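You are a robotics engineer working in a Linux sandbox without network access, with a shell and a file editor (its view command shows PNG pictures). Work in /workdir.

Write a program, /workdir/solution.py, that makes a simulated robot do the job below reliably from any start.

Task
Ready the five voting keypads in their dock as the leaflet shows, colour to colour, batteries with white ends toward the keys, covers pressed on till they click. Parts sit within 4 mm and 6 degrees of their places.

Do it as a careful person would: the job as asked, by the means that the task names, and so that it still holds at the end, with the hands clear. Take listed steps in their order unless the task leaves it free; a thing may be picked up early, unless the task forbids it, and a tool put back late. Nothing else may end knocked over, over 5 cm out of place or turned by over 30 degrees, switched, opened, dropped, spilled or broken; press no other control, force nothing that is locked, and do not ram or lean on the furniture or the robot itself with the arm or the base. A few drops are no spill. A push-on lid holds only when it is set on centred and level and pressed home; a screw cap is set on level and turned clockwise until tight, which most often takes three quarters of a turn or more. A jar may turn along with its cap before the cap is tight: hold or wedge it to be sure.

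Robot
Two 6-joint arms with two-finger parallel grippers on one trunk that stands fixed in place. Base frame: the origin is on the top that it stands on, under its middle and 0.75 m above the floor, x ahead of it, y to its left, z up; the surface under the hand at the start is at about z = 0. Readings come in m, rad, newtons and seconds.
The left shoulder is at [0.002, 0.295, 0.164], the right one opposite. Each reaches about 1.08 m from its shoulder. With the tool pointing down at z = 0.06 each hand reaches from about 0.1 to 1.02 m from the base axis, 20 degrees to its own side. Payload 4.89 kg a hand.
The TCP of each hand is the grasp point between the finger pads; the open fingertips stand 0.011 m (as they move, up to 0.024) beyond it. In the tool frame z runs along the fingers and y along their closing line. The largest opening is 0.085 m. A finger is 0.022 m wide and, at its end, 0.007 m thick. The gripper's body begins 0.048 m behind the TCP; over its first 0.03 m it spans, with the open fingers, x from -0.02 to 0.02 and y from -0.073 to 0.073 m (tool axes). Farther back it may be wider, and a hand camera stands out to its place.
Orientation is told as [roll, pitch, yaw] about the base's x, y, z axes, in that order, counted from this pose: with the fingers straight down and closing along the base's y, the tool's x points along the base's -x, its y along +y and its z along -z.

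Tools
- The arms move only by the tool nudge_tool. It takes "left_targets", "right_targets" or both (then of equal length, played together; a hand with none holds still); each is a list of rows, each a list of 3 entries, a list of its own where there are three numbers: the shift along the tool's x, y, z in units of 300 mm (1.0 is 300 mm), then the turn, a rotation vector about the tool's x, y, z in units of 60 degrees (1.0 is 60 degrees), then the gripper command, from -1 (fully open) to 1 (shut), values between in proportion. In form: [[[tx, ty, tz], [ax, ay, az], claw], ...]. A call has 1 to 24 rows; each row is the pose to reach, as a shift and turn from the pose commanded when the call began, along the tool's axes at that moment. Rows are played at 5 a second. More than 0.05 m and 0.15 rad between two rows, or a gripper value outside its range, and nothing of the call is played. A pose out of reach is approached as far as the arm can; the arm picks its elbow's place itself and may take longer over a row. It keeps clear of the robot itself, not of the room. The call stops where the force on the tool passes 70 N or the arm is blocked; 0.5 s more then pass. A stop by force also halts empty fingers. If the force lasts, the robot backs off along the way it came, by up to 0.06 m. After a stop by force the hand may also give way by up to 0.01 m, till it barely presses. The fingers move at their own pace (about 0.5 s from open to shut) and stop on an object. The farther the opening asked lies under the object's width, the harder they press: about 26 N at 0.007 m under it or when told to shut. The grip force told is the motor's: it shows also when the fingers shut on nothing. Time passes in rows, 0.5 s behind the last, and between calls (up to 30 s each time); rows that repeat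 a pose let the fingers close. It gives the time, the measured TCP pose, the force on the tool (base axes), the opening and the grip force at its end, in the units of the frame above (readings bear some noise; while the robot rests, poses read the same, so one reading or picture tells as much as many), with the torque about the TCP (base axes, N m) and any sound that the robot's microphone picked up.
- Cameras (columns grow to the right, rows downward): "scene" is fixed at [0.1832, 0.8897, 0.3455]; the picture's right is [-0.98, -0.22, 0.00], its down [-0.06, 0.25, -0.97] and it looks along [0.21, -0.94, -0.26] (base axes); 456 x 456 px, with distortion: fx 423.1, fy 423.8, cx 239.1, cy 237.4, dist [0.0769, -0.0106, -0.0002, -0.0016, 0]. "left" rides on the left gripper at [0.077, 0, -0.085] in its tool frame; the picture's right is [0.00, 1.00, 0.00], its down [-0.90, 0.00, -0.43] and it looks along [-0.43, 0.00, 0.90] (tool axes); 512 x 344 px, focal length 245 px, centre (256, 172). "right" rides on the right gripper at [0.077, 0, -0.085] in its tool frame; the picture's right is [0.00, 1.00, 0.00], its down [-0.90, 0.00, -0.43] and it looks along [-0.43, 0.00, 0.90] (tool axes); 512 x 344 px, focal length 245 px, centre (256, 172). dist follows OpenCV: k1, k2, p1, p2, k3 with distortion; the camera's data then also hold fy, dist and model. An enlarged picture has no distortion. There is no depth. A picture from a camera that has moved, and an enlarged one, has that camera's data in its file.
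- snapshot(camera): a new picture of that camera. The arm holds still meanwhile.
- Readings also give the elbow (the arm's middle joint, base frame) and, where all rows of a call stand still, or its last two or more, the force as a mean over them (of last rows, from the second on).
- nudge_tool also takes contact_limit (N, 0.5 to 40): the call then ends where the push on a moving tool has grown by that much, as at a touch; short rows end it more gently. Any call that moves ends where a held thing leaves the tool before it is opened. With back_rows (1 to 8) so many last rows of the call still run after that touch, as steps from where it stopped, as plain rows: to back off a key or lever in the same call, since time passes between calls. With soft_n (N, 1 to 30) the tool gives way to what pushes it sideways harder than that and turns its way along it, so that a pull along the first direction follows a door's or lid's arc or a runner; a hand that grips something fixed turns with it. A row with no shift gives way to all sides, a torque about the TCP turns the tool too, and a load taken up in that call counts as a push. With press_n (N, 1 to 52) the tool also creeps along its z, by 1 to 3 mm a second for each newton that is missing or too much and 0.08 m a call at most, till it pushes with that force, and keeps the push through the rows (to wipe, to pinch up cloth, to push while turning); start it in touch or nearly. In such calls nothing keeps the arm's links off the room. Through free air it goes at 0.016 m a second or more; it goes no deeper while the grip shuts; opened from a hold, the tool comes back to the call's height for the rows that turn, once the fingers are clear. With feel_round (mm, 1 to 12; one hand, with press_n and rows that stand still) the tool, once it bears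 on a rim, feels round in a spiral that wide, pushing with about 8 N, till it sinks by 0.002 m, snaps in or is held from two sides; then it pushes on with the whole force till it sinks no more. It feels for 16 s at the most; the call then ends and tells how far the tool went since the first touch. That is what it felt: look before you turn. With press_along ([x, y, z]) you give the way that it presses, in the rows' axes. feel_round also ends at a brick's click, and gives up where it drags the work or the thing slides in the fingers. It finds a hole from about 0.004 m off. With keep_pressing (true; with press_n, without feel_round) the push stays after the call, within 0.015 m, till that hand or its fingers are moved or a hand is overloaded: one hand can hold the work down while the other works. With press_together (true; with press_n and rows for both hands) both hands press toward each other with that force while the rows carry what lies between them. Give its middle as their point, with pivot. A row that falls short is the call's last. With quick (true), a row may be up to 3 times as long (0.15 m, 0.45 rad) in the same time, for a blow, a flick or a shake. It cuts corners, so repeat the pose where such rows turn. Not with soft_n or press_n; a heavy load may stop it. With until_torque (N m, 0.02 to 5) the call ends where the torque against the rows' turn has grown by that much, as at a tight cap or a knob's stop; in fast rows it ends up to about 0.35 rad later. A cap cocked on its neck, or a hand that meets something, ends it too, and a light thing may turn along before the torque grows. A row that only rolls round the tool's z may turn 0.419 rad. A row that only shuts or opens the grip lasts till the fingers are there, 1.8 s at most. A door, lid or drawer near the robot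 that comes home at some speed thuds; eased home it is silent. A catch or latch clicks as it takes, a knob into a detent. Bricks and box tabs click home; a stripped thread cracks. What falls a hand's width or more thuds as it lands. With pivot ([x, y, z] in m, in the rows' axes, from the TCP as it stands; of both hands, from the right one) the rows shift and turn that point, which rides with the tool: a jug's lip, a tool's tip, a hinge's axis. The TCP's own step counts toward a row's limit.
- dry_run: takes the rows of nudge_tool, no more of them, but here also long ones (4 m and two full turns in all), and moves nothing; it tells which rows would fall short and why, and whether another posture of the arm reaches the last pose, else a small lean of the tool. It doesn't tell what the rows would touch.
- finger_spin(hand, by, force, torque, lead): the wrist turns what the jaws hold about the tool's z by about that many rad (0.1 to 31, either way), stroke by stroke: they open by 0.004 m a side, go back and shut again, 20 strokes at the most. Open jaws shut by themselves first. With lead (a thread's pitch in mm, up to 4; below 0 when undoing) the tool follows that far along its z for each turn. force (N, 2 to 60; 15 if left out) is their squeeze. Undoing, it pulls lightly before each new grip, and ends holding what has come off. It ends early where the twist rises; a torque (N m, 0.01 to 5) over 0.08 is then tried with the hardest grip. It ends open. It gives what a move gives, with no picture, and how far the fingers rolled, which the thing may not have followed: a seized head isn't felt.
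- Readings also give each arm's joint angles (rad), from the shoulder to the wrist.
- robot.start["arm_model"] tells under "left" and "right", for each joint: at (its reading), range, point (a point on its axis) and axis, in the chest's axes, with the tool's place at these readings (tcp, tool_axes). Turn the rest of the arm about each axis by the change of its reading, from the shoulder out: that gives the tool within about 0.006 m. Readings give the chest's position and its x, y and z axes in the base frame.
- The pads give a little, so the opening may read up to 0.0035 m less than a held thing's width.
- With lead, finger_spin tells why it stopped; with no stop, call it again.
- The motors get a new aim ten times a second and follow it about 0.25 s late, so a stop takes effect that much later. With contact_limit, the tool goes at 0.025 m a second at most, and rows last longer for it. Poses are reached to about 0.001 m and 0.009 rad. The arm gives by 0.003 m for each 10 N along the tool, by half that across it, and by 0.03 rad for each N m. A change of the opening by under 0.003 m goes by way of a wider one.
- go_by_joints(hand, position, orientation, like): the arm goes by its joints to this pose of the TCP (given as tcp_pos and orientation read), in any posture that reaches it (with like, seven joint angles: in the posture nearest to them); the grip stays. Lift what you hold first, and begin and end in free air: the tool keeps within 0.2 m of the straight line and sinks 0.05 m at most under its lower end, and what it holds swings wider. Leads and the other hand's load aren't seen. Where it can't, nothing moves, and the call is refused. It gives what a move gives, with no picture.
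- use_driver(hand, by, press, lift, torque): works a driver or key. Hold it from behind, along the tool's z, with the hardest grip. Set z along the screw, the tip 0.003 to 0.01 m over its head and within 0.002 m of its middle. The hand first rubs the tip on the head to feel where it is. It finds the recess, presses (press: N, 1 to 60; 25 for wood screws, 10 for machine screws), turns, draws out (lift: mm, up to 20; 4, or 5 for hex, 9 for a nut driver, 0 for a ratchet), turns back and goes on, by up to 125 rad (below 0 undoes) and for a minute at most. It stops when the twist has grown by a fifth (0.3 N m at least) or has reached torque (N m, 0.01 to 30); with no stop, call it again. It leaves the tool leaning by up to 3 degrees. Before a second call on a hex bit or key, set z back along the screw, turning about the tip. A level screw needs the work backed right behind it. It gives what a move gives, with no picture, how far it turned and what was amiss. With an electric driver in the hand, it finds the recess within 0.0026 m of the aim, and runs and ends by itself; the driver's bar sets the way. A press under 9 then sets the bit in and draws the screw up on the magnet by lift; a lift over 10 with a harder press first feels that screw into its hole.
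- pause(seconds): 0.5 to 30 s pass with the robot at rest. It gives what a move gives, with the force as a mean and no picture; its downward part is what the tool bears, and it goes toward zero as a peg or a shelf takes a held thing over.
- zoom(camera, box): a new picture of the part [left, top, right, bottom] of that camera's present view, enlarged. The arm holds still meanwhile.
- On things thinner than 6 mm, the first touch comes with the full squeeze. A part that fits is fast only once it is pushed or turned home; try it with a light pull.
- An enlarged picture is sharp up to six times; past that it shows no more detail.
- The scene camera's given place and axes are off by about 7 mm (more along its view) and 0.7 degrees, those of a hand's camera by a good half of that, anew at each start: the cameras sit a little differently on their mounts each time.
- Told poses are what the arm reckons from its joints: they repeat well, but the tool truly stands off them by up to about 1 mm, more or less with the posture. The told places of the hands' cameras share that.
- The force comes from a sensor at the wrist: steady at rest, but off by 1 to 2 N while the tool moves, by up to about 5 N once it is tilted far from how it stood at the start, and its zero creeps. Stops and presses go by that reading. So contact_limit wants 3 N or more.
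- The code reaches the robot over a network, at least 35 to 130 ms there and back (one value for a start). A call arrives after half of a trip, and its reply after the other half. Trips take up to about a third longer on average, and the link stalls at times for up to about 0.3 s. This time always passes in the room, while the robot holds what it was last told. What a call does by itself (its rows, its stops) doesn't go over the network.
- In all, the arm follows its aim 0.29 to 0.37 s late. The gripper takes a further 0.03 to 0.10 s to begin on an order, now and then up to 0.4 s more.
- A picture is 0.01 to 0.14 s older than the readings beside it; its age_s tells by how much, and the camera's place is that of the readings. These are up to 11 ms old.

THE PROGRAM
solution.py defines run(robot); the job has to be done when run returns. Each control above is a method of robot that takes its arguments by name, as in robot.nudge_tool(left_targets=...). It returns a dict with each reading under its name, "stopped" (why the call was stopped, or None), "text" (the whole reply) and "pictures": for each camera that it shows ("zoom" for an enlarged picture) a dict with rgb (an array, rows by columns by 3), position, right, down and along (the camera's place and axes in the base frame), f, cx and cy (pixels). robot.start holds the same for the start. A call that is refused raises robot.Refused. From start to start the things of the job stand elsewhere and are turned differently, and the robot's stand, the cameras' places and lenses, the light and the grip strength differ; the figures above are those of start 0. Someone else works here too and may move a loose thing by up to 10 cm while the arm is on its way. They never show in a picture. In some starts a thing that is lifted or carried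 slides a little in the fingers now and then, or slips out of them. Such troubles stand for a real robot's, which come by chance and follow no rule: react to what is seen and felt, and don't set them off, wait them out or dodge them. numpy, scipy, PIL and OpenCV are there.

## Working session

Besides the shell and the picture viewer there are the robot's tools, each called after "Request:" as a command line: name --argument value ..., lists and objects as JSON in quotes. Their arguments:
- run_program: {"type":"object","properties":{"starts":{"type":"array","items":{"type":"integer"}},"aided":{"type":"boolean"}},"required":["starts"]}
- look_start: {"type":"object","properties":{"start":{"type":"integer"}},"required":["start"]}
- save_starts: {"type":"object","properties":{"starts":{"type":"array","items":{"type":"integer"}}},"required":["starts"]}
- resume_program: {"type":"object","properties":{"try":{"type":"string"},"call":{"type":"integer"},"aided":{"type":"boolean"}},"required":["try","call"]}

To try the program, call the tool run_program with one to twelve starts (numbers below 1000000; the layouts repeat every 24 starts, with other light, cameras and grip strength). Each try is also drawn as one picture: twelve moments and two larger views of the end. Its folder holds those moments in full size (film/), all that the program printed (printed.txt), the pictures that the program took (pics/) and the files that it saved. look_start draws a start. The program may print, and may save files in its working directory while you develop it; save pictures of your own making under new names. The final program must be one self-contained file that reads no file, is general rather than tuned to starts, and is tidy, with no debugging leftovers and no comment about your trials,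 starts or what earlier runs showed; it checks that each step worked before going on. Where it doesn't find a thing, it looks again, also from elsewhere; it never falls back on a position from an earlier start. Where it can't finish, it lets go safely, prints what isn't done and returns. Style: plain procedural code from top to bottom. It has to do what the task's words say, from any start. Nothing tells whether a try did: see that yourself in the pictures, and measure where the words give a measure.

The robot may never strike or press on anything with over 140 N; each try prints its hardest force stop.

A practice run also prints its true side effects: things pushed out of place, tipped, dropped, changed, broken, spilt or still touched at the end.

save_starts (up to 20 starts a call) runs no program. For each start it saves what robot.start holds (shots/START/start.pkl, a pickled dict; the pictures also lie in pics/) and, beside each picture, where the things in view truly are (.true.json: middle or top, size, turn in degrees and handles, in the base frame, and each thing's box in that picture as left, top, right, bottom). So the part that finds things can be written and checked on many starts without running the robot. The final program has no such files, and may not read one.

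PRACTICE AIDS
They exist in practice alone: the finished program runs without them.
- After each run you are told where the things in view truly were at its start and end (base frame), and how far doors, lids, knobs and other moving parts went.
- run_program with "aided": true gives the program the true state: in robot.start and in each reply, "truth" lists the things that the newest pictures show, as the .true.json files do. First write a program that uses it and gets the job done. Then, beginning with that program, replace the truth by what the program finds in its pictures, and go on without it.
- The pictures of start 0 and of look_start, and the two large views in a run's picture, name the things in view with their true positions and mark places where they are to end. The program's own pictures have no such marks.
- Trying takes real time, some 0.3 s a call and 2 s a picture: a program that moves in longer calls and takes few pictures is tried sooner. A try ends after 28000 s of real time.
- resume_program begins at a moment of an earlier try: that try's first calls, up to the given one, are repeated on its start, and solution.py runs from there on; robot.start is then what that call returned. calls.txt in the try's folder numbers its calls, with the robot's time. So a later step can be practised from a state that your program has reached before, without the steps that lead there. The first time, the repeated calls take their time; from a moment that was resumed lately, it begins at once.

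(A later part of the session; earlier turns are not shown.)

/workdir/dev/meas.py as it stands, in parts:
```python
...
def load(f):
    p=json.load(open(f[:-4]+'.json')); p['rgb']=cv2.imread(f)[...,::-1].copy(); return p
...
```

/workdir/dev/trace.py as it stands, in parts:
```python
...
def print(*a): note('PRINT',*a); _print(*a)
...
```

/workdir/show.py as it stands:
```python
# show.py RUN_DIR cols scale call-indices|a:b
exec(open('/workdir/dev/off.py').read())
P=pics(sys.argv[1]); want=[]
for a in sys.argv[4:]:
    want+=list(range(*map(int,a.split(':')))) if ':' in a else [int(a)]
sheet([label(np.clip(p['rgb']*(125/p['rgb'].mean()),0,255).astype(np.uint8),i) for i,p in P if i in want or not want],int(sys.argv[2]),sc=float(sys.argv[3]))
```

```bash
cd /workdir && ls runs/014_start51 && cat runs/014_start51/notes.txt | cut -c1-230
```

```text
calls.txt
film
film.png
log.pkl
notes.txt
pics
printed.txt
solution.py
[8] LEAFLET [0.749, 0.093, -0.033, 0.104, 0.207, 0.0, 0.025] 11
[26] CAL right [-2.96 -3.41 -5.75  2.87  0.72 -6.12] (340.2 69.8 0.1|-0.0 0.1 -0.0)
[43] CAL left [ 2.21  2.9  -3.39 -2.34 -4.89  2.05] (340.0 70.2 -0.7|0.0 0.2 0.0)
[49] STOCK [5, 10, 5] dock (340.0 70.2 -0.7|0.0 0.2 0.0)
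[49] PICK red keypad -> red 0 left cost 0.0 room 7.0 direct (525.9 97.3 0.1|0.3 -0.6 -126.2) grip (12.0 0.0 32.0|180.0 0.0 180.0)
[53]    felt [-0.34  0.31 -0.79  0.87 -3.82 -3.88] [0.2 0.  0.8] tipz 14.9  
[55]   picked True [ 0.56  0.04 -0.31  4.34  3.82 -0.39] q 0.76 w 50.2
[57]   inhand [ 0.73 -0.03 -0.3  -6.04 -9.3  -1.15] q 0.44
[58]   dock [ 0.26 -0.5   0.52  0.08 -1.02 -0.57] q 1.00
[61]    felt [-0.21  0.12 -2.69 -0.76 -1.23 -1.39] [0.2 0.  0.7] tipz 21.1 touch 
[61]   lowered True
[63] PICK green keypad -> green 0 left cost 0.0 room 7.0 direct (533.9 302.0 8.2|-0.5 4.7 -82.2) grip (12.0 0.0 32.0|180.0 0.0 180.0)
[67]    felt [ 0.15 -0.33  0.35  2.13  0.52 -0.59] [0.3 0.2 0.4] tipz 20.6  
[69]   picked True [-0.28  0.62  0.19 22.83 36.18  5.23] q 0.70 w 50.2
[71]   inhand [  0.75   0.14  -0.12  -1.75 -30.2   -1.4 ] q 0.41
[72]   dock [-0.06  0.31 -0.11  0.88 -0.12  0.53] q 0.95
[75]    felt [-0.06 -0.06 -4.27  0.92  3.   -2.57] [-0.1  0.1  1. ] tipz 21.3 touch 
[76]    press 10 {'feel_round': 3} [ 6.7  -1.38  3.23  5.59 -6.99 13.  ] [-6.3 -0.4  6.8] tipz 18.3  chest axes: [[1.0, 0.0, 0.0001], [0.0, 1.0, 0.0], [-0.0001, 0.0, 1.0]]
[76]   lowered True
[78] PICK blue keypad -> blue 0 left cost 0.0 room 7.0 direct (319.6 367.3 8.1|-0.0 -0.3 -87.5) grip (12.0 0.0 32.0|180.0 0.0 180.0)
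[84]    felt [ 0.08  0.23 -0.61 -2.06 -0.41  1.02] [0.3 0.3 0.8] tipz 23.2  
[86]   picked True [-0.37 -0.17  0.37  3.41  5.97 -1.69] q 0.77 w 50.2
[88]   inhand [  0.34  -0.04  -0.66  -5.79 -30.09  -0.51] q 0.70
[89] PRINT Setback: the dock is not where it was.
[89] ASIDE
[92]    felt [ 0.62  0.58 -4.44 -1.35 -2.12  4.89] [0.7 0.1 0.9] tipz 13.7 touch 
[94]   aside at [0.47 0.01 0.  ]
[96] STOCK [5, 10, 5] dock (333.1 68.1 -0.6|0.0 -0.1 -0.8)
[96] PICK blue keypad -> blue 0 left cost 0.0 room 7.0 direct (474.2 4.7 0.2|-0.1 -1.3 89.8) grip (12.0 0.0 32.0|180.0 0.0 180.0)
[100]    felt [ 0.43 -0.19 -0.1  -4.33  0.77  5.25] [ 0.5 -0.1  1. ] tipz 13.8  
[102]   picked True [-0.16  0.19 -0.66 -0.22 20.55 -1.73] q 0.78 w 50.2
[104]   inhand [  0.54   0.1    0.03  -4.49 -27.17  -0.25] q 0.67
[105]   dock [-0.17  0.19  0.12 -2.96  2.21 -0.33] q 0.84
[109]    felt [-0.58 -0.04 -3.2  -1.26 -2.23  6.27] [ 0.4 -0.2  1.3] tipz 20.4 touch 
[109]   lowered True
[111] PICK orange keypad -> orange 0 left cost 0.0 room 7.0 direct (391.9 370.4 8.7|-0.1 -0.5 -87.8) grip (12.0 0.0 32.0|180.0 0.0 180.0)
[117]    felt [ 0.27 -0.59 -0.21  2.79  0.28 10.82] [0.4 0.  0.9] tipz 23.1  
[119]   picked True [-0.41 -0.32  0.   10.23 12.03  4.99] q 0.78 w 50.2
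[121]   inhand [-0.09 -0.02 -3.5  -5.83  4.96 -1.74] q 0.64
[122]   dock [ 0.09  0.35 -0.73  0.45 -0.54  1.01] q 0.97
[126]    felt [  0.07  -0.08  -2.48  -1.27 -10.56   3.73] [ 0.3 -0.3  1.3] tipz 23.2 touch 
[126]   lowered True
[128] PICK yellow keypad -> yellow 0 right cost 1.2 room 7.0 direct (146.0 244.6 0.4|-0.2 -0.8 83.3) grip (12.0 0.0 32.0|180.0 0.0 180.0)
[138]    felt [ 0.74 -0.69  1.15 -0.66  2.65  2.27] [-0.6 -0.2  0.5] tipz 13.7  
[140]   picked True [-0.67  0.69  0.16  4.55  1.35  5.02] q 0.79 w 50.2
[142]   inhand [ 0.85 -0.04 -0.65 -2.02 -8.09  1.06] q 0.74
[143]   dock [-0.06 -0.69  1.49  1.61  0.51 -0.86] q 1.00
[149]    felt [-0.35  0.56 -1.9   1.48  0.89  0.13] [-0.5  0.   0.3] tipz 19.4 touch 
[149]   lowered True
[151] PICK battery -> red 1 right cost 0.0 room 7.0 direct (189.7 89.9 -0.0|-0.0 -1.4 -76.7) grip (0.0 0.0 26.8|180.0 0.0 180.0)
[156]    felt [ 0.63  0.27 -1.23 -0.06 -2.14 -5.85] [-0.8  0.   0.5] tipz 4.6  
[158]   picked True [  0.58  -0.31   0.06  -0.17  13.99 -12.89] q 0.90 w 14.4
[160]   inhand [-1.22 -0.04  1.92  0.   -2.73 -1.98] q 0.96
[161]   keypad [ 0.47 -0.27 -0.28  0.73 -3.15 -0.09] q 0.71
[164]    felt [ 0.22  0.13 -0.1   5.2   2.41  3.07] [-0.9 -0.5  0.5] tipz 29.4  
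[164]   lowered True
[168]    felt [-0.48 -0.02 -7.13  2.21 -0.87  1.09] [-0.3 -0.3  0.7] tipz 32.1 touch 
[169]    stop/sound: None snap
[169]    press 14 {} [ 0.13  0.71  6.1  -5.   -4.   -0.  ] [-0.7 -0.4 13.3] tipz 26.0 snap 
[170] PICK battery -> yellow 1 right cost 0.0 room 7.0 direct (387.2 -476.1 -0.0|-0.0 -1.0 82.9) grip (0.0 0.0 26.8|180.0 0.0 180.0)
[175]    felt [ 0.66 -0.03  0.37  1.95 -0.06 -4.86] [-0.4  0.2  0.8] tipz 3.0  
[177]   picked True [0.34 0.06 0.07 0.19 8.1  7.05] q 0.96 w 14.4
[179]   inhand [-0.75 -0.07  1.61 -0.   -5.17  0.89] q 1.00
[180]   keypad [ 0.23  0.6  -0.18 -0.   -2.13  1.5 ] q 0.76
[185]    felt [-0.21 -0.05 -0.61 -0.53  4.94 -0.2 ] [-0.6  0.  -0.2] tipz 30.1  
[185]   lowered True
[189]    felt [-0.56  0.21 -7.26 -0.53 10.11  0.68] [-0.4 -0.2  0. ] tipz 32.4 touch 
[190]    stop/sound: None snap
[190]    press 14 {} [-0.24  0.9   6.4  -2.   -2.   -0.  ] [-2.5 -2.9 13.6] tipz 26.0 snap 
[191] PICK battery -> green 1 right cost 0.0 room 7.0 direct (660.8 -324.0 -0.0|0.0 -0.0 -3.8) grip (0.0 0.0 26.8|180.0 0.0 180.0)
[196]    felt [-0.19 -0.04 -0.04 -0.    4.44 -0.89] [-0.9 -0.6  0.7] tipz 3.4  
[198]   picked True [ 0.46  0.03  0.06 -0.01 -2.4  -5.36] q 0.79 w 14.1
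[200]   inhand [  0.38  -0.08   0.85  -0.   -57.19   6.28] q 0.96
[201]   keypad [ 0.51  0.31 -0.49 -0.3  -2.08  2.03] q 0.75
[206]    felt [-0.07  0.45 -0.15  2.18  4.88 -3.13] [-0.3 -0.2  0.4] tipz 29.9  
[206]   lowered True
[210]    felt [ 0.02  0.49 -6.64  1.18  5.05 -5.79] [-0.6  0.2  1. ] tipz 31.5 touch 
[211]    stop/sound: None snap
[211]    press 14 {} [-0.12  0.31  5.6  -4.01 -2.    2.  ] [-1.   0.3 12.6] tipz 25.9 snap 
[212] PICK battery -> blue 1 right cost 0.3 room 5.0 direct (578.0 -115.8 -0.0|-0.0 -1.2 -153.6) grip (0.0 0.0 26.8|180.0 0.0 -0.0)
[216]    felt [ 1.16  0.08 -1.7   5.05  1.72  4.6 ] [-0.8 -0.2  0.5] tipz 4.7  
[218]   picked True [  0.03   0.5    0.02  -0.1   31.66 -22.82] q 1.00 w 14.4
[222]   inhand [-1.16 -0.07 -0.92  0.   13.74  3.08] q 0.93
[223]   keypad [-0.04  0.17 -0.48  0.46 -8.56  0.14] q 0.69
[229]    felt [-0.37  0.65 -0.55  2.02  1.71 -0.17] [-1.1  0.2  0.2] tipz 29.7  
[229]   lowered True
[233]    felt [ 0.43 -0.29 -7.7  -1.97  6.45  2.92] [-0.5 -0.3 -0.3] tipz 32.4 touch 
[234]    stop/sound: None snap
[234]    press 14 {} [-0.39  0.09  6.4   4.   -2.   -0.  ] [-3.7 -0.8 15.7] tipz 26.0 snap 
[235] PICK battery -> orange 1 right cost 0.3 room 7.0 direct (583.0 -37.5 -0.0|-0.0 -1.1 -159.0) grip (0.0 0.0 26.8|180.0 0.0 -0.0)
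[240]    felt [ 0.6  -0.07  0.8   0.02  6.45  1.52] [-1.1 -0.4  0.5] tipz 2.5  
[242]   picked True [  0.13   1.02   0.02  -0.11  33.15 -37.72] q 1.00 w 14.1
[245]   inhand [-0.54  0.   -0.61 -0.    9.9  -0.62] q 0.96
[246]   keypad [ 0.62  0.01 -0.26 -1.11 -7.86  1.16] q 0.74
[250]    felt [-0.05  0.25 -0.02 -3.39 -2.75  2.57] [-1.2 -0.4  0.4] tipz 29.4  
[250]   lowered True
[254]    felt [ 0.74 -0.22 -7.73 -5.37  0.15  1.94] [-0.6 -0.1  0.1] tipz 32.7 touch 
[255]    stop/sound: None snap
[255]    press 14 {} [0.16 0.15 6.4  1.98 1.99 2.01] [ 0.1 -1.6 13.5] tipz 26.3 snap 
[256] PICK battery -> red -1 right cost 0.3 room 6.7 direct (359.2 -210.0 8.0|-0.0 -0.9 1.8) grip (0.0 0.0 28.5|180.0 0.0 180.0)
[261]    felt [-0.62  0.68  0.55 -0.01  2.88 -2.13] [-0.9 -0.1  0.5] tipz 12.5  
[263]   picked True [  0.     0.21   0.06  -0.2   10.54 -51.74] q 0.79 w 14.1
[265]   inhand [  0.83  -0.11   0.57  -0.   -73.98   6.41] q 0.96
[266]   keypad [-0.25 -0.03 -0.38  0.24 -5.03  0.13] q 0.75
[269]    felt [ 0.29  0.32 -1.61  2.33  5.17 -1.16] [-0.3 -0.4  0.3] tipz 31.1  
[269]   lowered True
[273]    felt [ 0.55  0.3  -7.69 -6.59  2.18 -5.77] [-0.7  0.1  0.4] tipz 32.1 touch 
[274]    stop/sound: None snap
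[274]    press 14 {} [-0.17  0.26  6.1  -2.99  0.98  2.01] [-3.1  0.1 12.5] tipz 26.0 snap 
[275] PICK battery -> yellow -1 right cost 0.3 room 7.0 direct (475.6 -280.6 8.0|-0.0 -0.3 100.6) grip (0.0 0.0 28.5|180.0 0.0 180.0)
[279]    felt [-0.06 -0.24 -0.16 -1.02  1.73 -3.34] [-0.3 -0.4  0.9] tipz 13.2  
[281]   picked True [ 0.22  0.23  0.05  0.01 -4.26 -0.9 ] q 0.79 w 14.4
[283]   inhand [-0.42 -0.07  1.8   0.   -9.52  1.41] q 1.00
[284]   keypad [-0.9  -0.21 -0.23 -0.26 -3.53  2.37] q 0.72
[290]    felt [-0.22  0.42 -1.3  -0.78  5.11 -3.35] [-0.7 -0.4  0.3] tipz 30.5  
[290]   lowered True
[294]    felt [-0.46 -0.03 -7.3  -3.8   7.64 -1.93] [-0.5 -0.3  0.2] tipz 32.1 touch 
[295]    stop/sound: None snap
[295]    press 14 {} [ 0.09  0.78  6.   -2.   -3.01  1.99] [-0.3 -2.2 12.9] tipz 26.1 snap 
[296] PICK battery -> green -1 right cost 0.7 room 7.0 direct (443.7 -181.5 8.0|0.0 -0.6 -160.8) grip (0.0 0.0 28.5|180.0 0.0 -0.0)
[300]    felt [0.06 0.1  0.8  0.01 0.89 0.87] [-0.6 -0.3  0.8] tipz 12.2  
[302]   picked True [-0.38 -0.73  0.01 -0.2  22.49 72.24] q 1.00 w 14.4
[305]   inhand [ 0.58  0.05 -0.68  0.   -0.09 -1.6 ] q 0.92
[306]   keypad [-0.38 -0.69  0.17  0.59 -5.49  0.02] q 0.73
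[309]    felt [-0.1  -0.25  0.45  4.25  0.54 -0.57] [-0.3 -0.2  0.2] tipz 28.7  
[309]   lowered True
[313]    felt [-0.42  0.   -6.75  5.25  0.45 -2.16] [-0.6 -0.2 -0.1] tipz 31.6 touch 
[314]    stop/sound: None snap
[314]    press 14 {} [ 0.36 -0.28  5.4   2.   -2.    0.01] [-3.2 -0.1 12.4] tipz 26.2 snap 
[315] PICK battery -> blue -1 left cost 1.2 room 7.0 direct (165.3 -291.3 -0.0|-0.0 -0.0 -131.6) grip (0.0 0.0 26.8|180.0 0.0 180.0)
[327]    felt [-0.36  0.59 -0.47 -0.   -4.46 -0.06] [0.5 0.3 0.6] tipz 3.8  
[329]   picked True [  0.63  -0.71   0.03  -0.03  -5.48 -11.49] q 1.00 w 14.4
[331]   inhand [  0.81   0.09   1.74  -0.   -88.58   1.48] q 0.77
[332]   keypad [-0.08  0.1  -0.76  0.1  -4.4   0.26] q 0.71
[338]    felt [-1.02 -0.27 -0.29  2.98 -1.64  0.11] [0.4 0.6 0.7] tipz 29.2  
[338]   lowered True
[342]    felt [-0.8  -0.4  -8.6   2.05 -4.05  1.59] [0.6 0.1 0.9] tipz 32.4 touch 
[343]    stop/sound: None snap
[343]    press 14 {} [ 0.    0.01  6.4   3.    2.   -0.01] [ 0.  -0.3 12.3] tipz 26.0 snap 
[344] PICK battery -> orange -1 left cost 1.2 room 7.0 direct (655.1 -176.9 -0.0|-0.0 -1.0 -169.7) grip (14.0 0.0 26.8|180.0 0.0 180.0)
[349]    felt [ 0.26 -0.04  0.7   5.01 -2.78 -4.44] [0.2 0.4 1.1] tipz 2.6  
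[351]   picked True [ 0.66  0.6   0.03  0.01 20.35 -1.9 ] q 0.92 w 14.4
[354]   inhand [ -0.07   0.16   0.94   0.   -78.91  -0.8 ] q 1.00
[355]   keypad [-1.24  0.23  0.14  0.55 -0.98  0.52] q 0.66
[358]    felt [-0.23 -0.32 -0.51 -3.33  1.91  3.57] [0.6 0.3 0.9] tipz 30.8  
[358]   lowered True
[362]    felt [-0.28 -0.39 -6.61 -1.07  0.82  2.87] [0.1 0.5 0.7] tipz 31.7 touch 
[363]    stop/sound: None snap
[363]    press 14 {} [-0.16 -0.2   5.7   2.    0.    0.  ] [-0.6  0.  13.5] tipz 26.0 snap 
[364] PICK red cover -> red 0 left cost 0.3 room 7.0 direct (336.5 -334.2 8.5|-0.2 1.9 89.9) grip (0.0 0.0 25.3|180.0 0.0 180.0)
[368]    felt [ 0.15 -0.24 -0.36 -4.6   0.51 -1.78] [0.3 0.5 1.1] tipz 17.0  
[370]   picked True [ -0.86   0.69   0.88   1.   -99.01   0.72] q 0.95 w 50.2
[372]   inhand [ 0.84  0.08 -0.76  2.69 61.08 -4.2 ] q 1.00
[373]   keypad [ 0.33  0.41 -1.11 -0.54 -3.   -2.56] q 0.56
[378]    stop/sound: stopped in row 3 (left hand): the force on the tool changed by as much as was asked; the commanded pose now lies on the row's line, as far along as the tool got snap
[378]    felt [-0.21  0.14 -6.59 -1.02 10.22 -1.07] [-1.7  0.2 -1. ] tipz 32.0 touch snap
[379]    stop/sound: stopped in row 8 (left hand): it sank and bears again, or is held from two sides; the commanded pose is now the measured one None
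[379]    press 10 {'feel_round': 3} [  2.15   0.78   2.27   7.33 -11.97   5.05] [-0.2 -0.4  2.5] tipz 29.6  stopped in row 8 (left hand): it sank and bears again, or is held from two sides; the commanded pose is now the measured o
[380]    press 16 {} [-0.89 -0.07  1.57 -4.   -2.    0.01] [-2.9 -0.1 15.7] tipz 28.1  
[380]   lowered True
[382] PICK yellow cover -> yellow 0 left cost 0.3 room 7.0 direct (556.7 -187.7 9.3|-1.1 -2.8 72.5) grip (0.0 0.0 25.3|180.0 0.0 180.0)
[386]    felt [-0.39 -0.31  1.88 -0.46 -3.83  3.91] [0.4 0.3 1.4] tipz 14.2  
[388]   picked True [-0.53  0.37 -0.74 19.31 47.55 -0.23] q 1.00 w 50.2
[390]   inhand [-0.07  0.06  0.   -2.78 -2.46  2.24] q 1.00
[391]   keypad [ 0.25  0.31 -0.2   0.03 -1.15 -0.21] q 0.61
[397]    felt [ 0.08 -0.19 -5.5   1.99  0.33 -6.38] [0.6 0.  0.7] tipz 29.8 touch 
[398]    stop/sound: stopped in row 7 (left hand): it sank and bears again, or is held from two sides; the commanded pose is now the measured one snap
[398]    press 10 {'feel_round': 3} [ 0.21 -0.    2.9  -5.    1.    0.  ] [0.2 0.4 1.9] tipz 26.9 snap stopped in row 7 (left hand): it sank and bears again, or is held from two sides; the commanded pose is now the measured one
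[399]    press 16 {} [-0.3 -0.3  0.1  0.   0.   0. ] [-2.7  2.3 15.7] tipz 26.8  
[399]   lowered True
[401] PICK green cover -> green 0 left cost 0.3 room 7.0 direct (408.1 -333.7 8.2|0.4 0.3 89.9) grip (0.0 0.0 25.3|180.0 0.0 180.0)
[405]    felt [ 0.2  -0.26  0.49  0.81 -3.16 -0.01] [0.4 0.4 1.2] tipz 15.2  
[407]   picked True [-0.21  0.32 -0.05 -7.7  -9.58  2.48] q 1.00 w 50.2
[409]   inhand [-0.07  0.07  0.16  2.52  1.99 -3.22] q 0.97
[410]   keypad [ 0.17  0.45 -1.29 -0.63 -1.62 -0.36] q 0.66
[413]    stop/sound: stopped in row 4 (left hand): the force on the tool changed by as much as was asked; the commanded pose now lies on the row's line, as far along as the tool got snap
[413]    felt [ 0.07 -0.3  -5.32 -0.38  3.16  4.1 ] [-0.7  0.4 -0.7] tipz 29.4 touch snap
[414]    stop/sound: stopped in row 8 (left hand): it sank and bears again, or is held from two sides; the commanded pose is now the measured one None
[414]    press 10 {'feel_round': 3} [  1.63   1.08   1.69   4.   -12.     0.06] [ 1.4 -0.8  1.2] tipz 27.7  stopped in row 8 (left hand): it sank and bears again, or is held from two sides; the commanded pose is now the measured o
[415]    press 16 {} [-0.29 -0.19  0.51 -1.96  2.01  1.99] [-2.8  2.4 17.6] tipz 27.2  
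[415]   lowered True
[417] PICK orange cover -> orange 0 right cost 1.2 room 6.0 direct (462.2 -420.0 0.6|-2.0 0.3 5.6) grip (0.0 0.0 23.6|180.0 0.0 180.0)
[425]    felt [ 0.89  0.65  1.42  0.13  5.7  -4.38] [-0.6  0.5  0.6] tipz 5.8  
[427]   picked True [-0.47 -0.15  0.95 37.73 -8.27  0.14] q 1.00 w 50.2
[429]   inhand [-0.26 -0.11 -0.24 -6.62 -9.79 -9.49] q 1.00
[430]   keypad [ 0.14  0.14 -0.66  0.34 -3.22  0.12] q 0.72
[435]    stop/sound: stopped in row 4 (right hand): the force on the tool changed by as much as was asked; the commanded pose now lies on the row's line, as far along as the tool got snap
[435]    felt [ 0.14  0.06 -3.25  0.8   3.27  1.53] [0.  0.6 1.5] tipz 26.2 touch snap
[436]    press 16 {} [-0.2   0.2   0.1   1.   -2.   -0.01] [-3.2 -1.3 14.9] tipz 26.1  
[436]   lowered True
[438] PICK blue cover -> blue 0 right cost 1.6 room 3.2 direct (326.3 -157.4 9.7|2.7 -0.3 179.4) grip (0.0 0.0 23.6|180.0 0.0 180.0)
[441]   picked False [ -0.19   0.66  -0.23 -50.34   3.44  -2.72] q 1.00 
[441] PICK blue cover -> blue 0 right cost 0.7 room 4.1 direct (326.5 -158.1 9.5|-0.2 -0.1 179.2) grip (0.0 0.0 25.3|180.0 0.0 180.0)
[445]    felt [ 0.13  0.07 -0.33  3.65 -2.69  1.66] [-0.4  0.2  0.8] tipz 16.4  
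[447]   picked True [ 0.25 -0.12 -0.07 -2.36 -0.62 -0.6 ] q 1.00 w 50.2
[448]    stop/sound: stopped in row 17 (right hand): the held thing left the tool; the commanded pose is now the measured one None
[448] PRINT Setback: the right arm was held up.
[450] STOCK [5, 10, 4] dock (332.9 67.9 0.3|-0.0 0.1 -0.8)
[466] STOCK [5, 10, 4] dock (332.9 67.9 0.3|-0.0 0.1 -0.8)
[482] STOCK [5, 10, 4] dock (332.9 67.9 0.3|-0.0 0.1 -0.8)
[498] STOCK [5, 10, 4] dock (332.9 67.9 0.3|-0.0 0.1 -0.8)
[499] PRINT Not done: cover for the blue bay.
```

```bash
cd /workdir && sed -n 1,140p runs/014_start52/notes.txt | cut -c1-230
```

```text
[8] LEAFLET [0.762, 0.072, -0.02, 0.108, 0.211, 0.0, 0.025] 12
[26] CAL right [-1.74 -1.36  1.71  4.07 -3.28 -0.86] (339.7 70.0 -1.1|0.0 0.1 -0.0)
[43] CAL left [-4.22  1.99  0.8   1.44 -5.22  9.05] (339.8 69.4 -0.6|-0.0 0.1 -0.2)
[49] STOCK [5, 11, 5] dock (339.8 69.4 -0.6|-0.0 0.1 -0.2)
[49] PICK red keypad -> red 0 left cost 0.0 room 7.0 direct (480.4 363.7 8.2|-0.0 -0.7 -90.1) grip (12.0 0.0 32.0|180.0 0.0 180.0)
[53]    felt [-0.72  0.02  0.03 -2.29 -3.09 -3.84] [-0.7 -0.1  0.3] tipz 22.3  
[55]   picked True [-1.22 -0.38 -0.18 -2.26 13.14 -1.94] q 0.83 w 50.0
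[57]   inhand [  0.16  -0.22  -0.46  -6.04 -17.77  -7.18] q 0.69
[58]   dock [-0.7   0.01  0.12 -0.62 -0.7  -1.24] q 0.99
[61]    felt [ 0.02 -0.05 -2.8   2.68 -6.94 -0.76] [-0.8 -0.4  0.4] tipz 20.1 touch 
[61]   lowered True
[63] PICK yellow keypad -> yellow 0 left cost 0.0 room 7.0 direct (165.0 195.5 0.2|-0.8 -0.3 82.2) grip (12.0 0.0 32.0|180.0 0.0 180.0)
[64]   DRY left hand would fall short: row 13 (row 13: the arm would meet the robot's body; short by 0.013 m and 0.0 rad; no clear posture reaches the last pose from here; it does with the tool turned by [-0.035, -0.262, 0.0] rad 
[64]   picked False [ 0. -0.  0. -0. -0. -0.] q 0.99 
[64] PICK green keypad -> green 0 left cost 0.0 room 7.0 direct (519.2 209.5 -0.1|0.4 -0.9 22.5) grip (12.0 0.0 32.0|180.0 0.0 180.0)
[68]    felt [ 0.09  0.49 -0.67  1.82 -6.38 -4.08] [-0.6 -0.2  0. ] tipz 14.4  
[71] PRINT Setback: the green keypad was not gripped.
[73] STOCK [5, 11, 5] dock (339.1 69.4 -0.5|-0.1 0.1 -0.3)
[73] PICK green keypad -> green 0 left cost 0.0 room 7.0 direct (548.9 132.9 -0.0|0.6 -1.0 16.2) grip (12.0 0.0 32.0|180.0 0.0 180.0)
[77]    felt [-0.41 -0.25 -1.41  3.49 -5.11 -1.94] [-0.5  0.1  0.3] tipz 15.4  
[79]   picked True [  0.11  -0.68  -0.36 -14.04  12.12   0.69] q 0.82 w 50.0
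[81]   inhand [-0.03 -0.17 -0.25 -0.01 -4.36 -4.1 ] q 0.69
[82]   dock [ 0.58 -0.32 -0.04  1.18  0.12  0.71] q 0.98
[85]    felt [ -0.35  -0.33 -11.53   3.76  -7.68  -3.12] [-0.6  0.  -0.6] tipz 30.3 touch 
[86]    press 10 {'feel_round': 3} [  4.71   1.96  10.28   7.86  -9.18 -21.93] [ 0.5 -5.6  7.4] tipz 20.0  chest axes: [[1.0, 0.0, 0.0001], [0.0, 1.0, 0.0], [-0.0001, 0.0, 1.0]]
[86]   lowered True
[88] PICK blue keypad -> blue 0 left cost 0.0 room 7.0 direct (336.7 363.6 8.2|0.0 -0.6 -90.2) grip (12.0 0.0 32.0|180.0 0.0 180.0)
[92]    felt [-0.01 -0.37  0.97  0.56 -5.39 -2.36] [-0.7  0.   0.3] tipz 21.3  
[94]   picked True [-1.48 -0.5  -0.16 -7.03 11.36 -0.23] q 0.86 w 50.0
[96]   inhand [  0.07   0.05  -0.37   8.64 -11.81  -3.5 ] q 0.69
[97] PRINT Setback: the dock is not where it was.
[97] ASIDE
[100]    felt [ 0.36  0.4  -3.51 -3.59  0.16 -2.54] [-0.6  0.1  0.6] tipz 11.2 touch 
[102]   aside at [0.47 0.08 0.  ]
[104] STOCK [5, 10, 5] dock (339.7 69.1 -0.5|-0.0 0.1 -0.2)
[104] PICK blue keypad -> blue 0 left cost 0.0 room 7.0 direct (473.9 79.2 0.1|-0.0 -0.2 89.7) grip (12.0 0.0 32.0|180.0 0.0 180.0)
[108]    felt [ 0.53  0.1  -0.17 -4.12  5.04 -1.07] [-0.4  0.2  0.1] tipz 14.1  
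[110]   picked True [ 0.32 -0.78 -0.46 -1.89 -3.79  2.32] q 0.83 w 50.0
[112]   inhand [ 0.23 -0.23 -0.27 -4.63 -8.73 -1.02] q 0.78
[113] PRINT Setback: the dock is not where it was.
[113] ASIDE
[116]    felt [ 0.46 -0.41 -3.22  0.61  3.26  1.62] [-0.5  0.3 -0.4] tipz 11.9 touch 
[118]   aside at [0.47 0.08 0.  ]
[120] STOCK [5, 10, 5] dock (339.7 69.1 -0.5|-0.0 0.1 -0.2)
[120] PICK blue keypad -> blue 0 left cost 0.0 room 7.0 direct (474.9 79.1 0.2|0.1 -0.2 89.5) grip (12.0 0.0 32.0|180.0 0.0 180.0)
[124]    felt [-0.35  0.31 -0.37 -0.08  2.07  2.51] [-0.4  0.2  0.5] tipz 14.6  
[126]   picked True [ 0.33 -0.62 -0.35 -3.21 -0.54  2.15] q 0.86 w 50.0
[128]   inhand [ 0.16 -0.07 -0.34  2.97 -8.3  -2.05] q 0.72
[129] PRINT Setback: the dock is not where it was.
[129] ASIDE
[132]    felt [-0.29  0.68 -3.56 -0.99  5.7   2.52] [-0.1 -0.3  1.1] tipz 12.5 touch 
[134]   aside at [0.47 0.08 0.  ]
[136] STOCK [5, 10, 5] dock (339.7 69.1 -0.5|-0.0 0.1 -0.2)
[136] PICK blue keypad -> blue 0 left cost 0.0 room 7.0 direct (473.6 79.5 0.2|0.1 -0.2 89.4) grip (12.0 0.0 32.0|180.0 0.0 180.0)
[140]    felt [ 0.43  0.73  0.79 -8.86  1.22  2.49] [-0.3  0.   0.3] tipz 13.3  
[142]   picked True [ 0.51 -0.86 -0.36 -3.51 -1.23  2.01] q 0.84 w 50.0
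[144]   inhand [ 0.25 -0.08 -0.46  3.23 -9.68 -0.58] q 0.71
[145] PRINT Setback: the dock is not where it was.
[145] ASIDE
[148]    felt [ 0.57 -0.15 -3.5  -3.25  0.33  2.53] [-0.6 -0.1  0. ] tipz 11.3 touch 
[150]   aside at [0.47 0.08 0.  ]
[152] STOCK [5, 10, 5] dock (339.7 69.1 -0.5|-0.0 0.1 -0.2)
[152] PICK blue keypad -> blue 0 left cost 0.0 room 7.0 direct (474.1 78.8 0.0|0.3 -0.1 89.3) grip (12.0 0.0 32.0|180.0 0.0 180.0)
[156]    felt [-0.1   0.43 -0.01 -0.28 -0.21  0.6 ] [-0.8  0.3  0.5] tipz 14.0  
[158]   picked True [ 0.74 -0.8  -0.41 -4.7  -2.75  3.37] q 0.83 w 50.0
[160]   inhand [-0.08 -0.07 -0.26  2.62 -5.3  -2.22] q 0.73
[161] PRINT Setback: the dock is not where it was.
[161] ASIDE
[164]    felt [-0.03 -0.51 -3.17 -2.64 -0.29  6.55] [-0.7 -0.3  1.1] tipz 11.6 touch 
[166]   aside at [0.47 0.08 0.  ]
[168] STOCK [5, 10, 5] dock (339.7 69.1 -0.5|-0.0 0.1 -0.2)
[168] PICK blue keypad -> blue 0 left cost 0.0 room 7.0 direct (474.8 79.3 0.2|0.1 -0.2 89.2) grip (12.0 0.0 32.0|180.0 0.0 180.0)
[172]    felt [ 0.12  0.38 -0.22 -0.39  2.61  9.3 ] [-0.4  0.2  0.2] tipz 14.3  
[174]   picked True [ 0.57 -0.52 -0.42  0.04 -0.89  2.12] q 0.84 w 50.0
[176]   inhand [ 0.24 -0.18 -0.38 -2.81 -8.4   4.53] q 0.72
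[177] PRINT Setback: the dock is not where it was.
[177] ASIDE
[180]    felt [ 0.04 -0.53 -3.37 -2.3   3.56  9.6 ] [-0.5 -0.5  0.6] tipz 12.2 touch 
[182]   aside at [0.47 0.08 0.  ]
[184] STOCK [5, 10, 5] dock (339.7 69.1 -0.5|-0.0 0.1 -0.2)
[184] PICK blue keypad -> blue 0 left cost 0.0 room 7.0 direct (474.5 79.4 0.1|0.0 -0.2 89.3) grip (12.0 0.0 32.0|180.0 0.0 180.0)
[188]    felt [ 0.25  0.19 -0.14 -7.21  4.08 11.68] [-0.6 -0.1  0.7] tipz 14.1  
[190]   picked True [ 0.37 -0.77 -0.5  -0.86 -3.21  2.33] q 0.84 w 50.0
[192]   inhand [  0.22  -0.33  -0.01  -7.97 -11.83   7.55] q 0.78
[193] PRINT Setback: the dock is not where it was.
[193] ASIDE
[196]    felt [-0.34 -0.59 -3.17  5.95 -1.84 -2.35] [-0.2 -0.3  0.7] tipz 11.5 touch 
[198]   aside at [0.47 0.08 0.  ]
[200] STOCK [5, 10, 5] dock (339.7 69.1 -0.5|-0.0 0.1 -0.2)
[200] PICK blue keypad -> blue 0 left cost 0.0 room 7.0 direct (475.1 80.4 0.2|0.1 -0.1 90.2) grip (12.0 0.0 32.0|180.0 0.0 180.0)
[204]    felt [ 0.29 -0.09 -0.3   7.18 -0.13  0.85] [-0.3 -0.2  0.9] tipz 14.5  
[206]   picked True [ 0.13 -0.34 -0.44 -4.93 -4.36  0.66] q 0.82 w 50.0
[208]   inhand [ 0.28 -0.06 -0.33  6.76 -4.68  0.36] q 0.74
[209] PRINT Setback: the dock is not where it was.
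[209] ASIDE
[212]    felt [ 0.3   0.15 -3.2   5.25  0.3  -2.47] [-0.2 -0.3  0.6] tipz 12.0 touch 
[214]   aside at [0.47 0.08 0.  ]
[216] STOCK [5, 10, 5] dock (339.7 69.1 -0.5|-0.0 0.1 -0.2)
[216] PICK blue keypad -> blue 0 left cost 0.0 room 7.0 direct (474.5 79.4 0.2|-0.0 -0.1 89.8) grip (12.0 0.0 32.0|180.0 0.0 180.0)
[220]    felt [-0.13 -0.71 -0.26  6.44  0.59  1.02] [-0.4  0.1  0.7] tipz 14.3  
[222]   picked True [ 0.4  -0.61 -0.56 -0.44 -1.19  2.72] q 0.85 w 50.0
[224]   inhand [-0.16 -0.13  0.11  0.5  -5.26 -4.46] q 0.69
[225] PRINT Setback: the dock is not where it was.
[225] ASIDE
[228]    felt [ 0.18 -0.99 -3.09  4.53 -2.28 -5.44] [-0.1 -0.4  1.4] tipz 11.6 touch 
[230]   aside at [0.47 0.08 0.  ]
[232] STOCK [5, 10, 5] dock (339.7 69.1 -0.5|-0.0 0.1 -0.2)
[232] PICK blue keypad -> blue 0 left cost 0.0 room 7.0 direct (475.5 79.5 -0.1|0.1 -0.2 89.9) grip (12.0 0.0 32.0|180.0 0.0 180.0)
[236]    felt [ 0.17  0.69 -0.05  4.83 -2.76 -5.7 ] [-0.1 -0.2  0.7] tipz 14.0  
[238]   picked True [ 0.49 -0.51 -0.29 -3.57 -2.02  1.11] q 0.83 w 50.0
[240]   inhand [ 0.1  -0.03 -0.12  5.14 -3.28 -5.82] q 0.70
[241] PRINT Setback: the dock is not where it was.
[241] ASIDE
[244]    felt [ 0.25  0.04 -3.04  3.87 -5.33 -4.42] [-0.4  0.1  0.8] tipz 11.4 touch 
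[246]   aside at [0.47 0.08 0.  ]
[248] STOCK [5, 10, 5] dock (339.7 69.1 -0.5|-0.0 0.1 -0.2)
[248] PICK blue keypad -> blue 0 left cost 0.0 room 7.0 direct (474.4 79.1 0.2|0.2 -0.1 89.6) grip (12.0 0.0 32.0|180.0 0.0 180.0)
[252]    felt [ 0.32  0.73  0.01  2.25 -7.49 -2.06] [-0.3  0.   0.7] tipz 14.4  
[254]   picked True [ 0.67 -0.55 -0.21 -5.36 -7.27  2.84] q 0.83 w 50.0
[256]   inhand [-0.15 -0.04 -0.08  3.63  3.07 -4.05] q 0.70
[257] PRINT Setback: the dock is not where it was.
[257] ASIDE
[260]    felt [ 0.52 -0.03 -3.56  5.36 -5.94 -0.39] [-0.1 -0.1 -0.3] tipz 11.9 touch 
[262]   aside at [0.47 0.08 0.  ]
[264] STOCK [5, 10, 5] dock (339.7 69.1 -0.5|-0.0 0.1 -0.2)
[264] PICK blue keypad -> blue 0 left cost 0.0 room 7.0 direct (474.4 78.8 0.1|0.0 -0.1 89.4) grip (12.0 0.0 32.0|180.0 0.0 180.0)
[268]    felt [ 0.74  0.96 -0.18 -2.69  6.15  4.14] [-0.3 -0.1  0.6] tipz 14.4  
[270]   picked True [ 0.36 -0.78 -0.26  0.06 -3.64  3.67] q 0.83 w 50.0
[272]   inhand [ 0.38 -0.21 -0.35 -6.07 -7.52 -0.2 ] q 0.69
[273] PRINT Setback: the dock is not where it was.
[273] ASIDE
[276]    felt [ 0.66  0.95 -3.11  1.05 -2.53  2.59] [-0.3 -0.4  0.7] tipz 11.9 touch 
[278]   aside at [0.47 0.08 0.  ]
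[280] STOCK [5, 10, 5] dock (339.7 69.1 -0.5|-0.0 0.1 -0.2)
[280] PICK blue keypad -> blue 0 left cost 0.0 room 7.0 direct (473.6 79.0 0.2|0.1 -0.0 89.4) grip (12.0 0.0 32.0|180.0 0.0 180.0)
[284]    felt [-0.3  -0.28 -0.3   1.05  0.51  3.32] [-0.3 -0.3  0.4] tipz 14.2  
[286]   picked True [ 0.49 -0.49 -0.73 -2.57 -5.43  3.56] q 0.85 w 50.0
[288]   inhand [ 0.06 -0.13  0.07  0.47 -6.14  1.08] q 0.70
[289] PRINT Setback: the dock is not where it was.
[289] ASIDE
```

View /workdir/runs/014_start51/film.png

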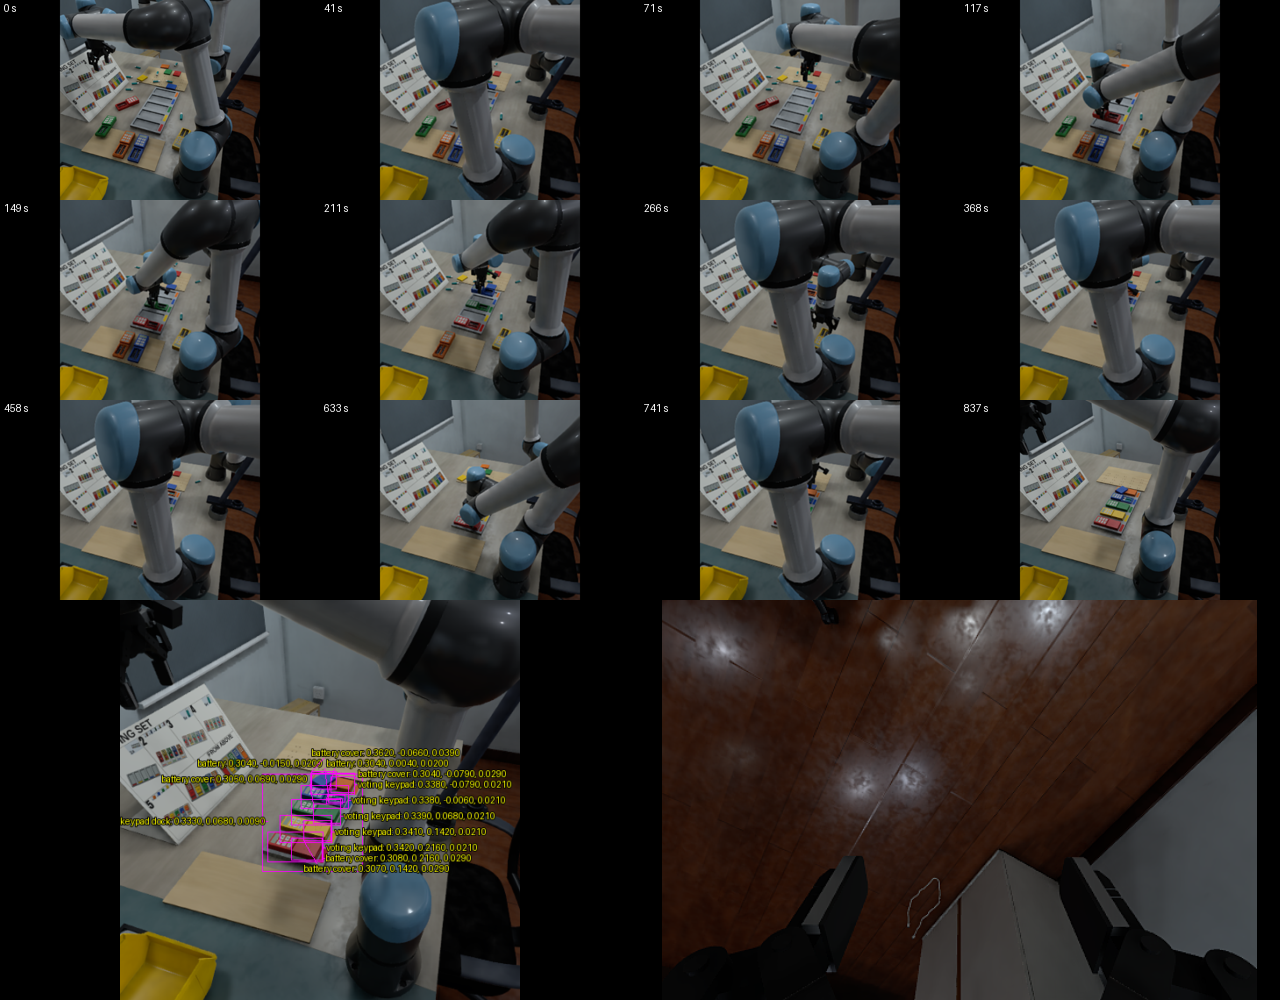

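```bash
cd /workdir && grep -n "PICK" runs/014_start52/notes.txt | awk '{print $1,$3,$4,$5,$6,$7,$8}' | uniq -f1 -c | head -40; sed -n 1,45p runs/014_start53/notes.txt | cut -c1-200
```

```text
      1 5:[49] red keypad -> red 0 left
      1 12:[63] yellow keypad -> yellow 0 left
      2 15:[64] green keypad -> green 0 left
     22 27:[88] blue keypad -> blue 0 left
      1 223:[442] orange keypad -> orange 0 left
      2 230:[458] yellow keypad -> yellow 0 left
      1 236:[460] yellow keypad -> yellow 0 right
      2 244:[481] battery -> red 1 right cost
     19 263:[515] battery -> yellow 1 right cost
      3 593:[1107] battery -> red -1 right cost
     37 609:[1139] battery -> yellow -1 right cost
      1 1346:[2617] red cover -> red 0 right
[8] LEAFLET [0.751, 0.066, 0.14, 0.106, 0.213, 0.0, 0.025] 12
[26] CAL right [ 0.04  6.16  1.39 -6.6   5.85 -9.92] (340.2 69.9 -0.9|-0.0 0.2 0.0)
[43] CAL left [ 3.87 -4.74  6.41  2.02  5.79  0.52] (340.1 69.8 -1.1|-0.0 0.1 -0.1)
[49] STOCK [5, 10, 5] dock (340.1 69.8 -1.1|-0.0 0.1 -0.1)
[49] PICK red keypad -> red 0 left cost 0.0 room 7.0 direct (454.5 368.2 8.2|0.3 -0.4 -83.7) grip (12.0 0.0 32.0|180.0 0.0 180.0)
[53]    felt [-0.47  0.73 -0.37  2.31  1.47 -1.14] [0.2 0.2 0.9] tipz 22.3  
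[55]   picked True [-0.74 -0.42 -0.53  1.34  5.61  1.47] q 0.73 w 49.9
[57]   inhand [  0.09   0.04  -0.7    4.52 -14.97   1.11] q 0.69
[58]   dock [ 0.06 -0.08 -0.22  0.94 -0.73 -0.78] q 0.97
[64]    felt [ 0.4   0.33 -2.61 -4.26 -6.07  3.02] [ 0.3 -0.1  0.8] tipz 19.8 touch 
[64]   lowered True
[66] PICK green keypad -> green 0 left cost 0.0 room 7.0 direct (633.9 356.8 5.9|-0.2 3.2 -24.5) grip (12.0 0.0 32.0|180.0 0.0 180.0)
[70]    felt [-0.49 -0.56 -1.93 -5.82 -4.17  0.44] [ 0.3 -0.2  0.9] tipz 19.0  
[72]   picked True [-0.17  1.19 -2.19  4.35  8.02 -0.81] q 0.79 w 49.9
[74]   inhand [ 0.2   0.06  0.2   4.14 -0.22  4.77] q 0.68
[75]   dock [ 0.08  0.22  0.43  0.17 -0.01  0.82] q 0.91
[78]    felt [ 0.16  0.07 -2.38 -5.67  0.69  2.19] [-0.7  0.   1.6] tipz 21.2 touch 
[78]   lowered True
[80] PICK blue keypad -> blue 0 left cost 0.0 room 7.0 direct (337.4 356.6 8.0|-0.0 -0.7 -87.7) grip (12.0 0.0 32.0|180.0 0.0 180.0)
[84]    felt [ 0.14  0.54 -1.57  2.37  2.16  0.76] [-0.1 -0.2  1. ] tipz 23.4  
[86]   picked True [-1.35  0.02 -0.39  2.72 11.32 -0.51] q 0.79 w 49.9
[88]   inhand [ -0.05   0.21  -0.32  12.2  -12.87   0.51] q 0.70
[89]   dock [ 0.28 -0.11 -0.3  -2.    1.24 -0.74] q 0.81
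[92]    felt [  0.01  -0.11 -11.1   -6.77   0.83   3.6 ] [ 0.1 -0.3 -0.8] tipz 29.9 touch 
[93]    press 10 {'feel_round': 3} [  7.93  -2.59   9.65   2.15  -5.09 -10.96] [-2.3 -1.2  5.3] tipz 20.4  chest axes: [[1.0, 0.0, 0.0001], [0.0, 1.0, 0.0], [-0.0001, 0.0, 1.0]]
[93]   lowered True
[95] PICK orange keypad -> orange 0 left cost 0.0 room 7.0 direct (172.7 192.4 0.1|-0.0 -0.7 -78.0) grip (12.0 0.0 32.0|180.0 0.0 180.0)
[100]    felt [ 0.12  0.46 -0.62  2.55  0.19 -2.43] [-0.5 -0.5  1. ] tipz 14.5  
[102]   picked True [-1.12  0.28 -0.45  2.05 12.44 -1.8 ] q 0.77 w 49.9
[104]   inhand [-0.44  0.1  -0.31  8.36 -9.31 -2.69] q 0.71
[105] PRINT Setback: the dock is not where it was.
[105] ASIDE
[109]    felt [-0.26 -0.37 -2.95  0.64 -2.31  1.18] [ 0.2 -0.3  1.1] tipz 12.1 touch 
[111]   aside at [ 0.17 -0.07  0.  ]
[113] STOCK [5, 10, 5] dock (340.5 69.8 -1.2|-0.1 0.1 -0.2)
[113] PICK orange keypad -> orange 0 left cost 0.0 room 7.0 direct (175.0 -70.0 0.0|0.0 0.0 -0.3) grip (12.0 0.0 32.0|180.0 0.0 180.0)
[118]    felt [-0.14 -0.24 -0.21 -1.41 -0.29  0.39] [ 0.1 -0.3  1.1] tipz 13.9  
[120]   picked True [ 0.37  0.17 -0.62  1.58 -6.71 -1.11] q 0.73 w 49.9
[122]   inhand [-0.07  0.   -0.32  2.06 -3.67  0.43] q 0.68
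[123] PRINT Setback: the dock is not where it was.
[123] ASIDE
[127]    felt [-0.15 -0.14 -2.59 -2.05 -5.67 -2.78] [-0.2  0.   0.6] tipz 11.5 touch 
[129]   aside at [ 0.17 -0.07  0.  ]
[131] STOCK [5, 10, 5] dock (340.5 69.8 -1.2|-0.1 0.1 -0.2)
[131] PICK orange keypad -> orange 0 left cost 0.0 room 7.0 direct (175.0 -70.0 0.0|0.0 0.0 -0.1) grip (12.0 0.0 32.0|180.0 0.0 180.0)
```

```bash
cd /workdir && python3 - <<'E'
import pickle,numpy as np
for d,idx in (('014_start52',[83,84,85]),('014_start53',[90,91,92]),('014_start51',[74,75])):
    st,L=pickle.load(open(f'runs/{d}/log.pkl','rb'))
    for i in idx:
        n,k,r=L[i]
        print(d,i,n,{a:b for a,b in k.items() if 'targets' not in a},r['left_tcp_pos'],r['left_contact_force'],r['left_torque'],r['stopped'])
        if 'feel_round' in k: print([l for l in r['text'].split('\n') if not l.startswith(('left_','right_','chest'))])
E
python3 show.py runs/014_start51 3 0.8 56 57 70 71 87 88
```

```text
014_start52 83 nudge_tool {} [0.3597, 0.0691, 0.0545] [-0.7, 0.3, -0.1] [-0.07, -0.09, 0.01] None
014_start52 84 nudge_tool {'contact_limit': 5} [0.3598, 0.0689, 0.0513] [-0.6, 0.0, -0.6] [-0.01, -0.08, 0.0] stopped in row 3 (left hand): the force on the tool changed by as much as was asked; the commanded pose now lies on the row's line, as far along as the tool got
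014_start52 85 nudge_tool {'press_n': 10, 'feel_round': 3} [0.3551, 0.0708, 0.041] [0.5, -5.6, 7.4] [-0.07, 0.03, -1.61] None
['clock: 166.5', "left joints allow a turn about the tool's z of: [3.665, -2.269]", 'the left tool went since the first touch: [-0.0044, 0.0015, -0.0004]']
014_start53 90 nudge_tool {} [0.3599, -0.004, 0.0537] [0.5, -0.3, 0.2] [0.04, 0.08, -0.02] None
014_start53 91 nudge_tool {'contact_limit': 5} [0.3597, -0.0039, 0.0509] [0.1, -0.3, -0.8] [0.03, 0.01, 0.0] stopped in row 3 (left hand): the force on the tool changed by as much as was asked; the commanded pose now lies on the row's line, as far along as the tool got
014_start53 92 nudge_tool {'press_n': 10, 'feel_round': 3} [0.3516, -0.0065, 0.0414] [-2.3, -1.2, 5.3] [0.08, -0.02, 0.23] None
['clock: 177.6', "left joints allow a turn about the tool's z of: [3.665, -2.269]", 'the left tool went since the first touch: [-0.0078, -0.0025, -0.0004]']
014_start51 74 nudge_tool {'contact_limit': 5} [0.3596, 0.0697, 0.0423] [-0.1, 0.1, 1.0] [-0.01, -0.01, 0.0] stopped in row 6 (left hand): the force on the tool changed by as much as was asked; the commanded pose now lies on the row's line, as far along as the tool got
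014_start51 75 nudge_tool {'press_n': 10, 'feel_round': 3} [0.3528, 0.0683, 0.0393] [-6.3, -0.4, 6.8] [0.09, -0.15, -0.16] None
['clock: 160.6', "left joints allow a turn about the tool's z of: [3.491, -2.443]", 'the left tool went since the first touch: [-0.007, -0.0013, -0.0025]']
```

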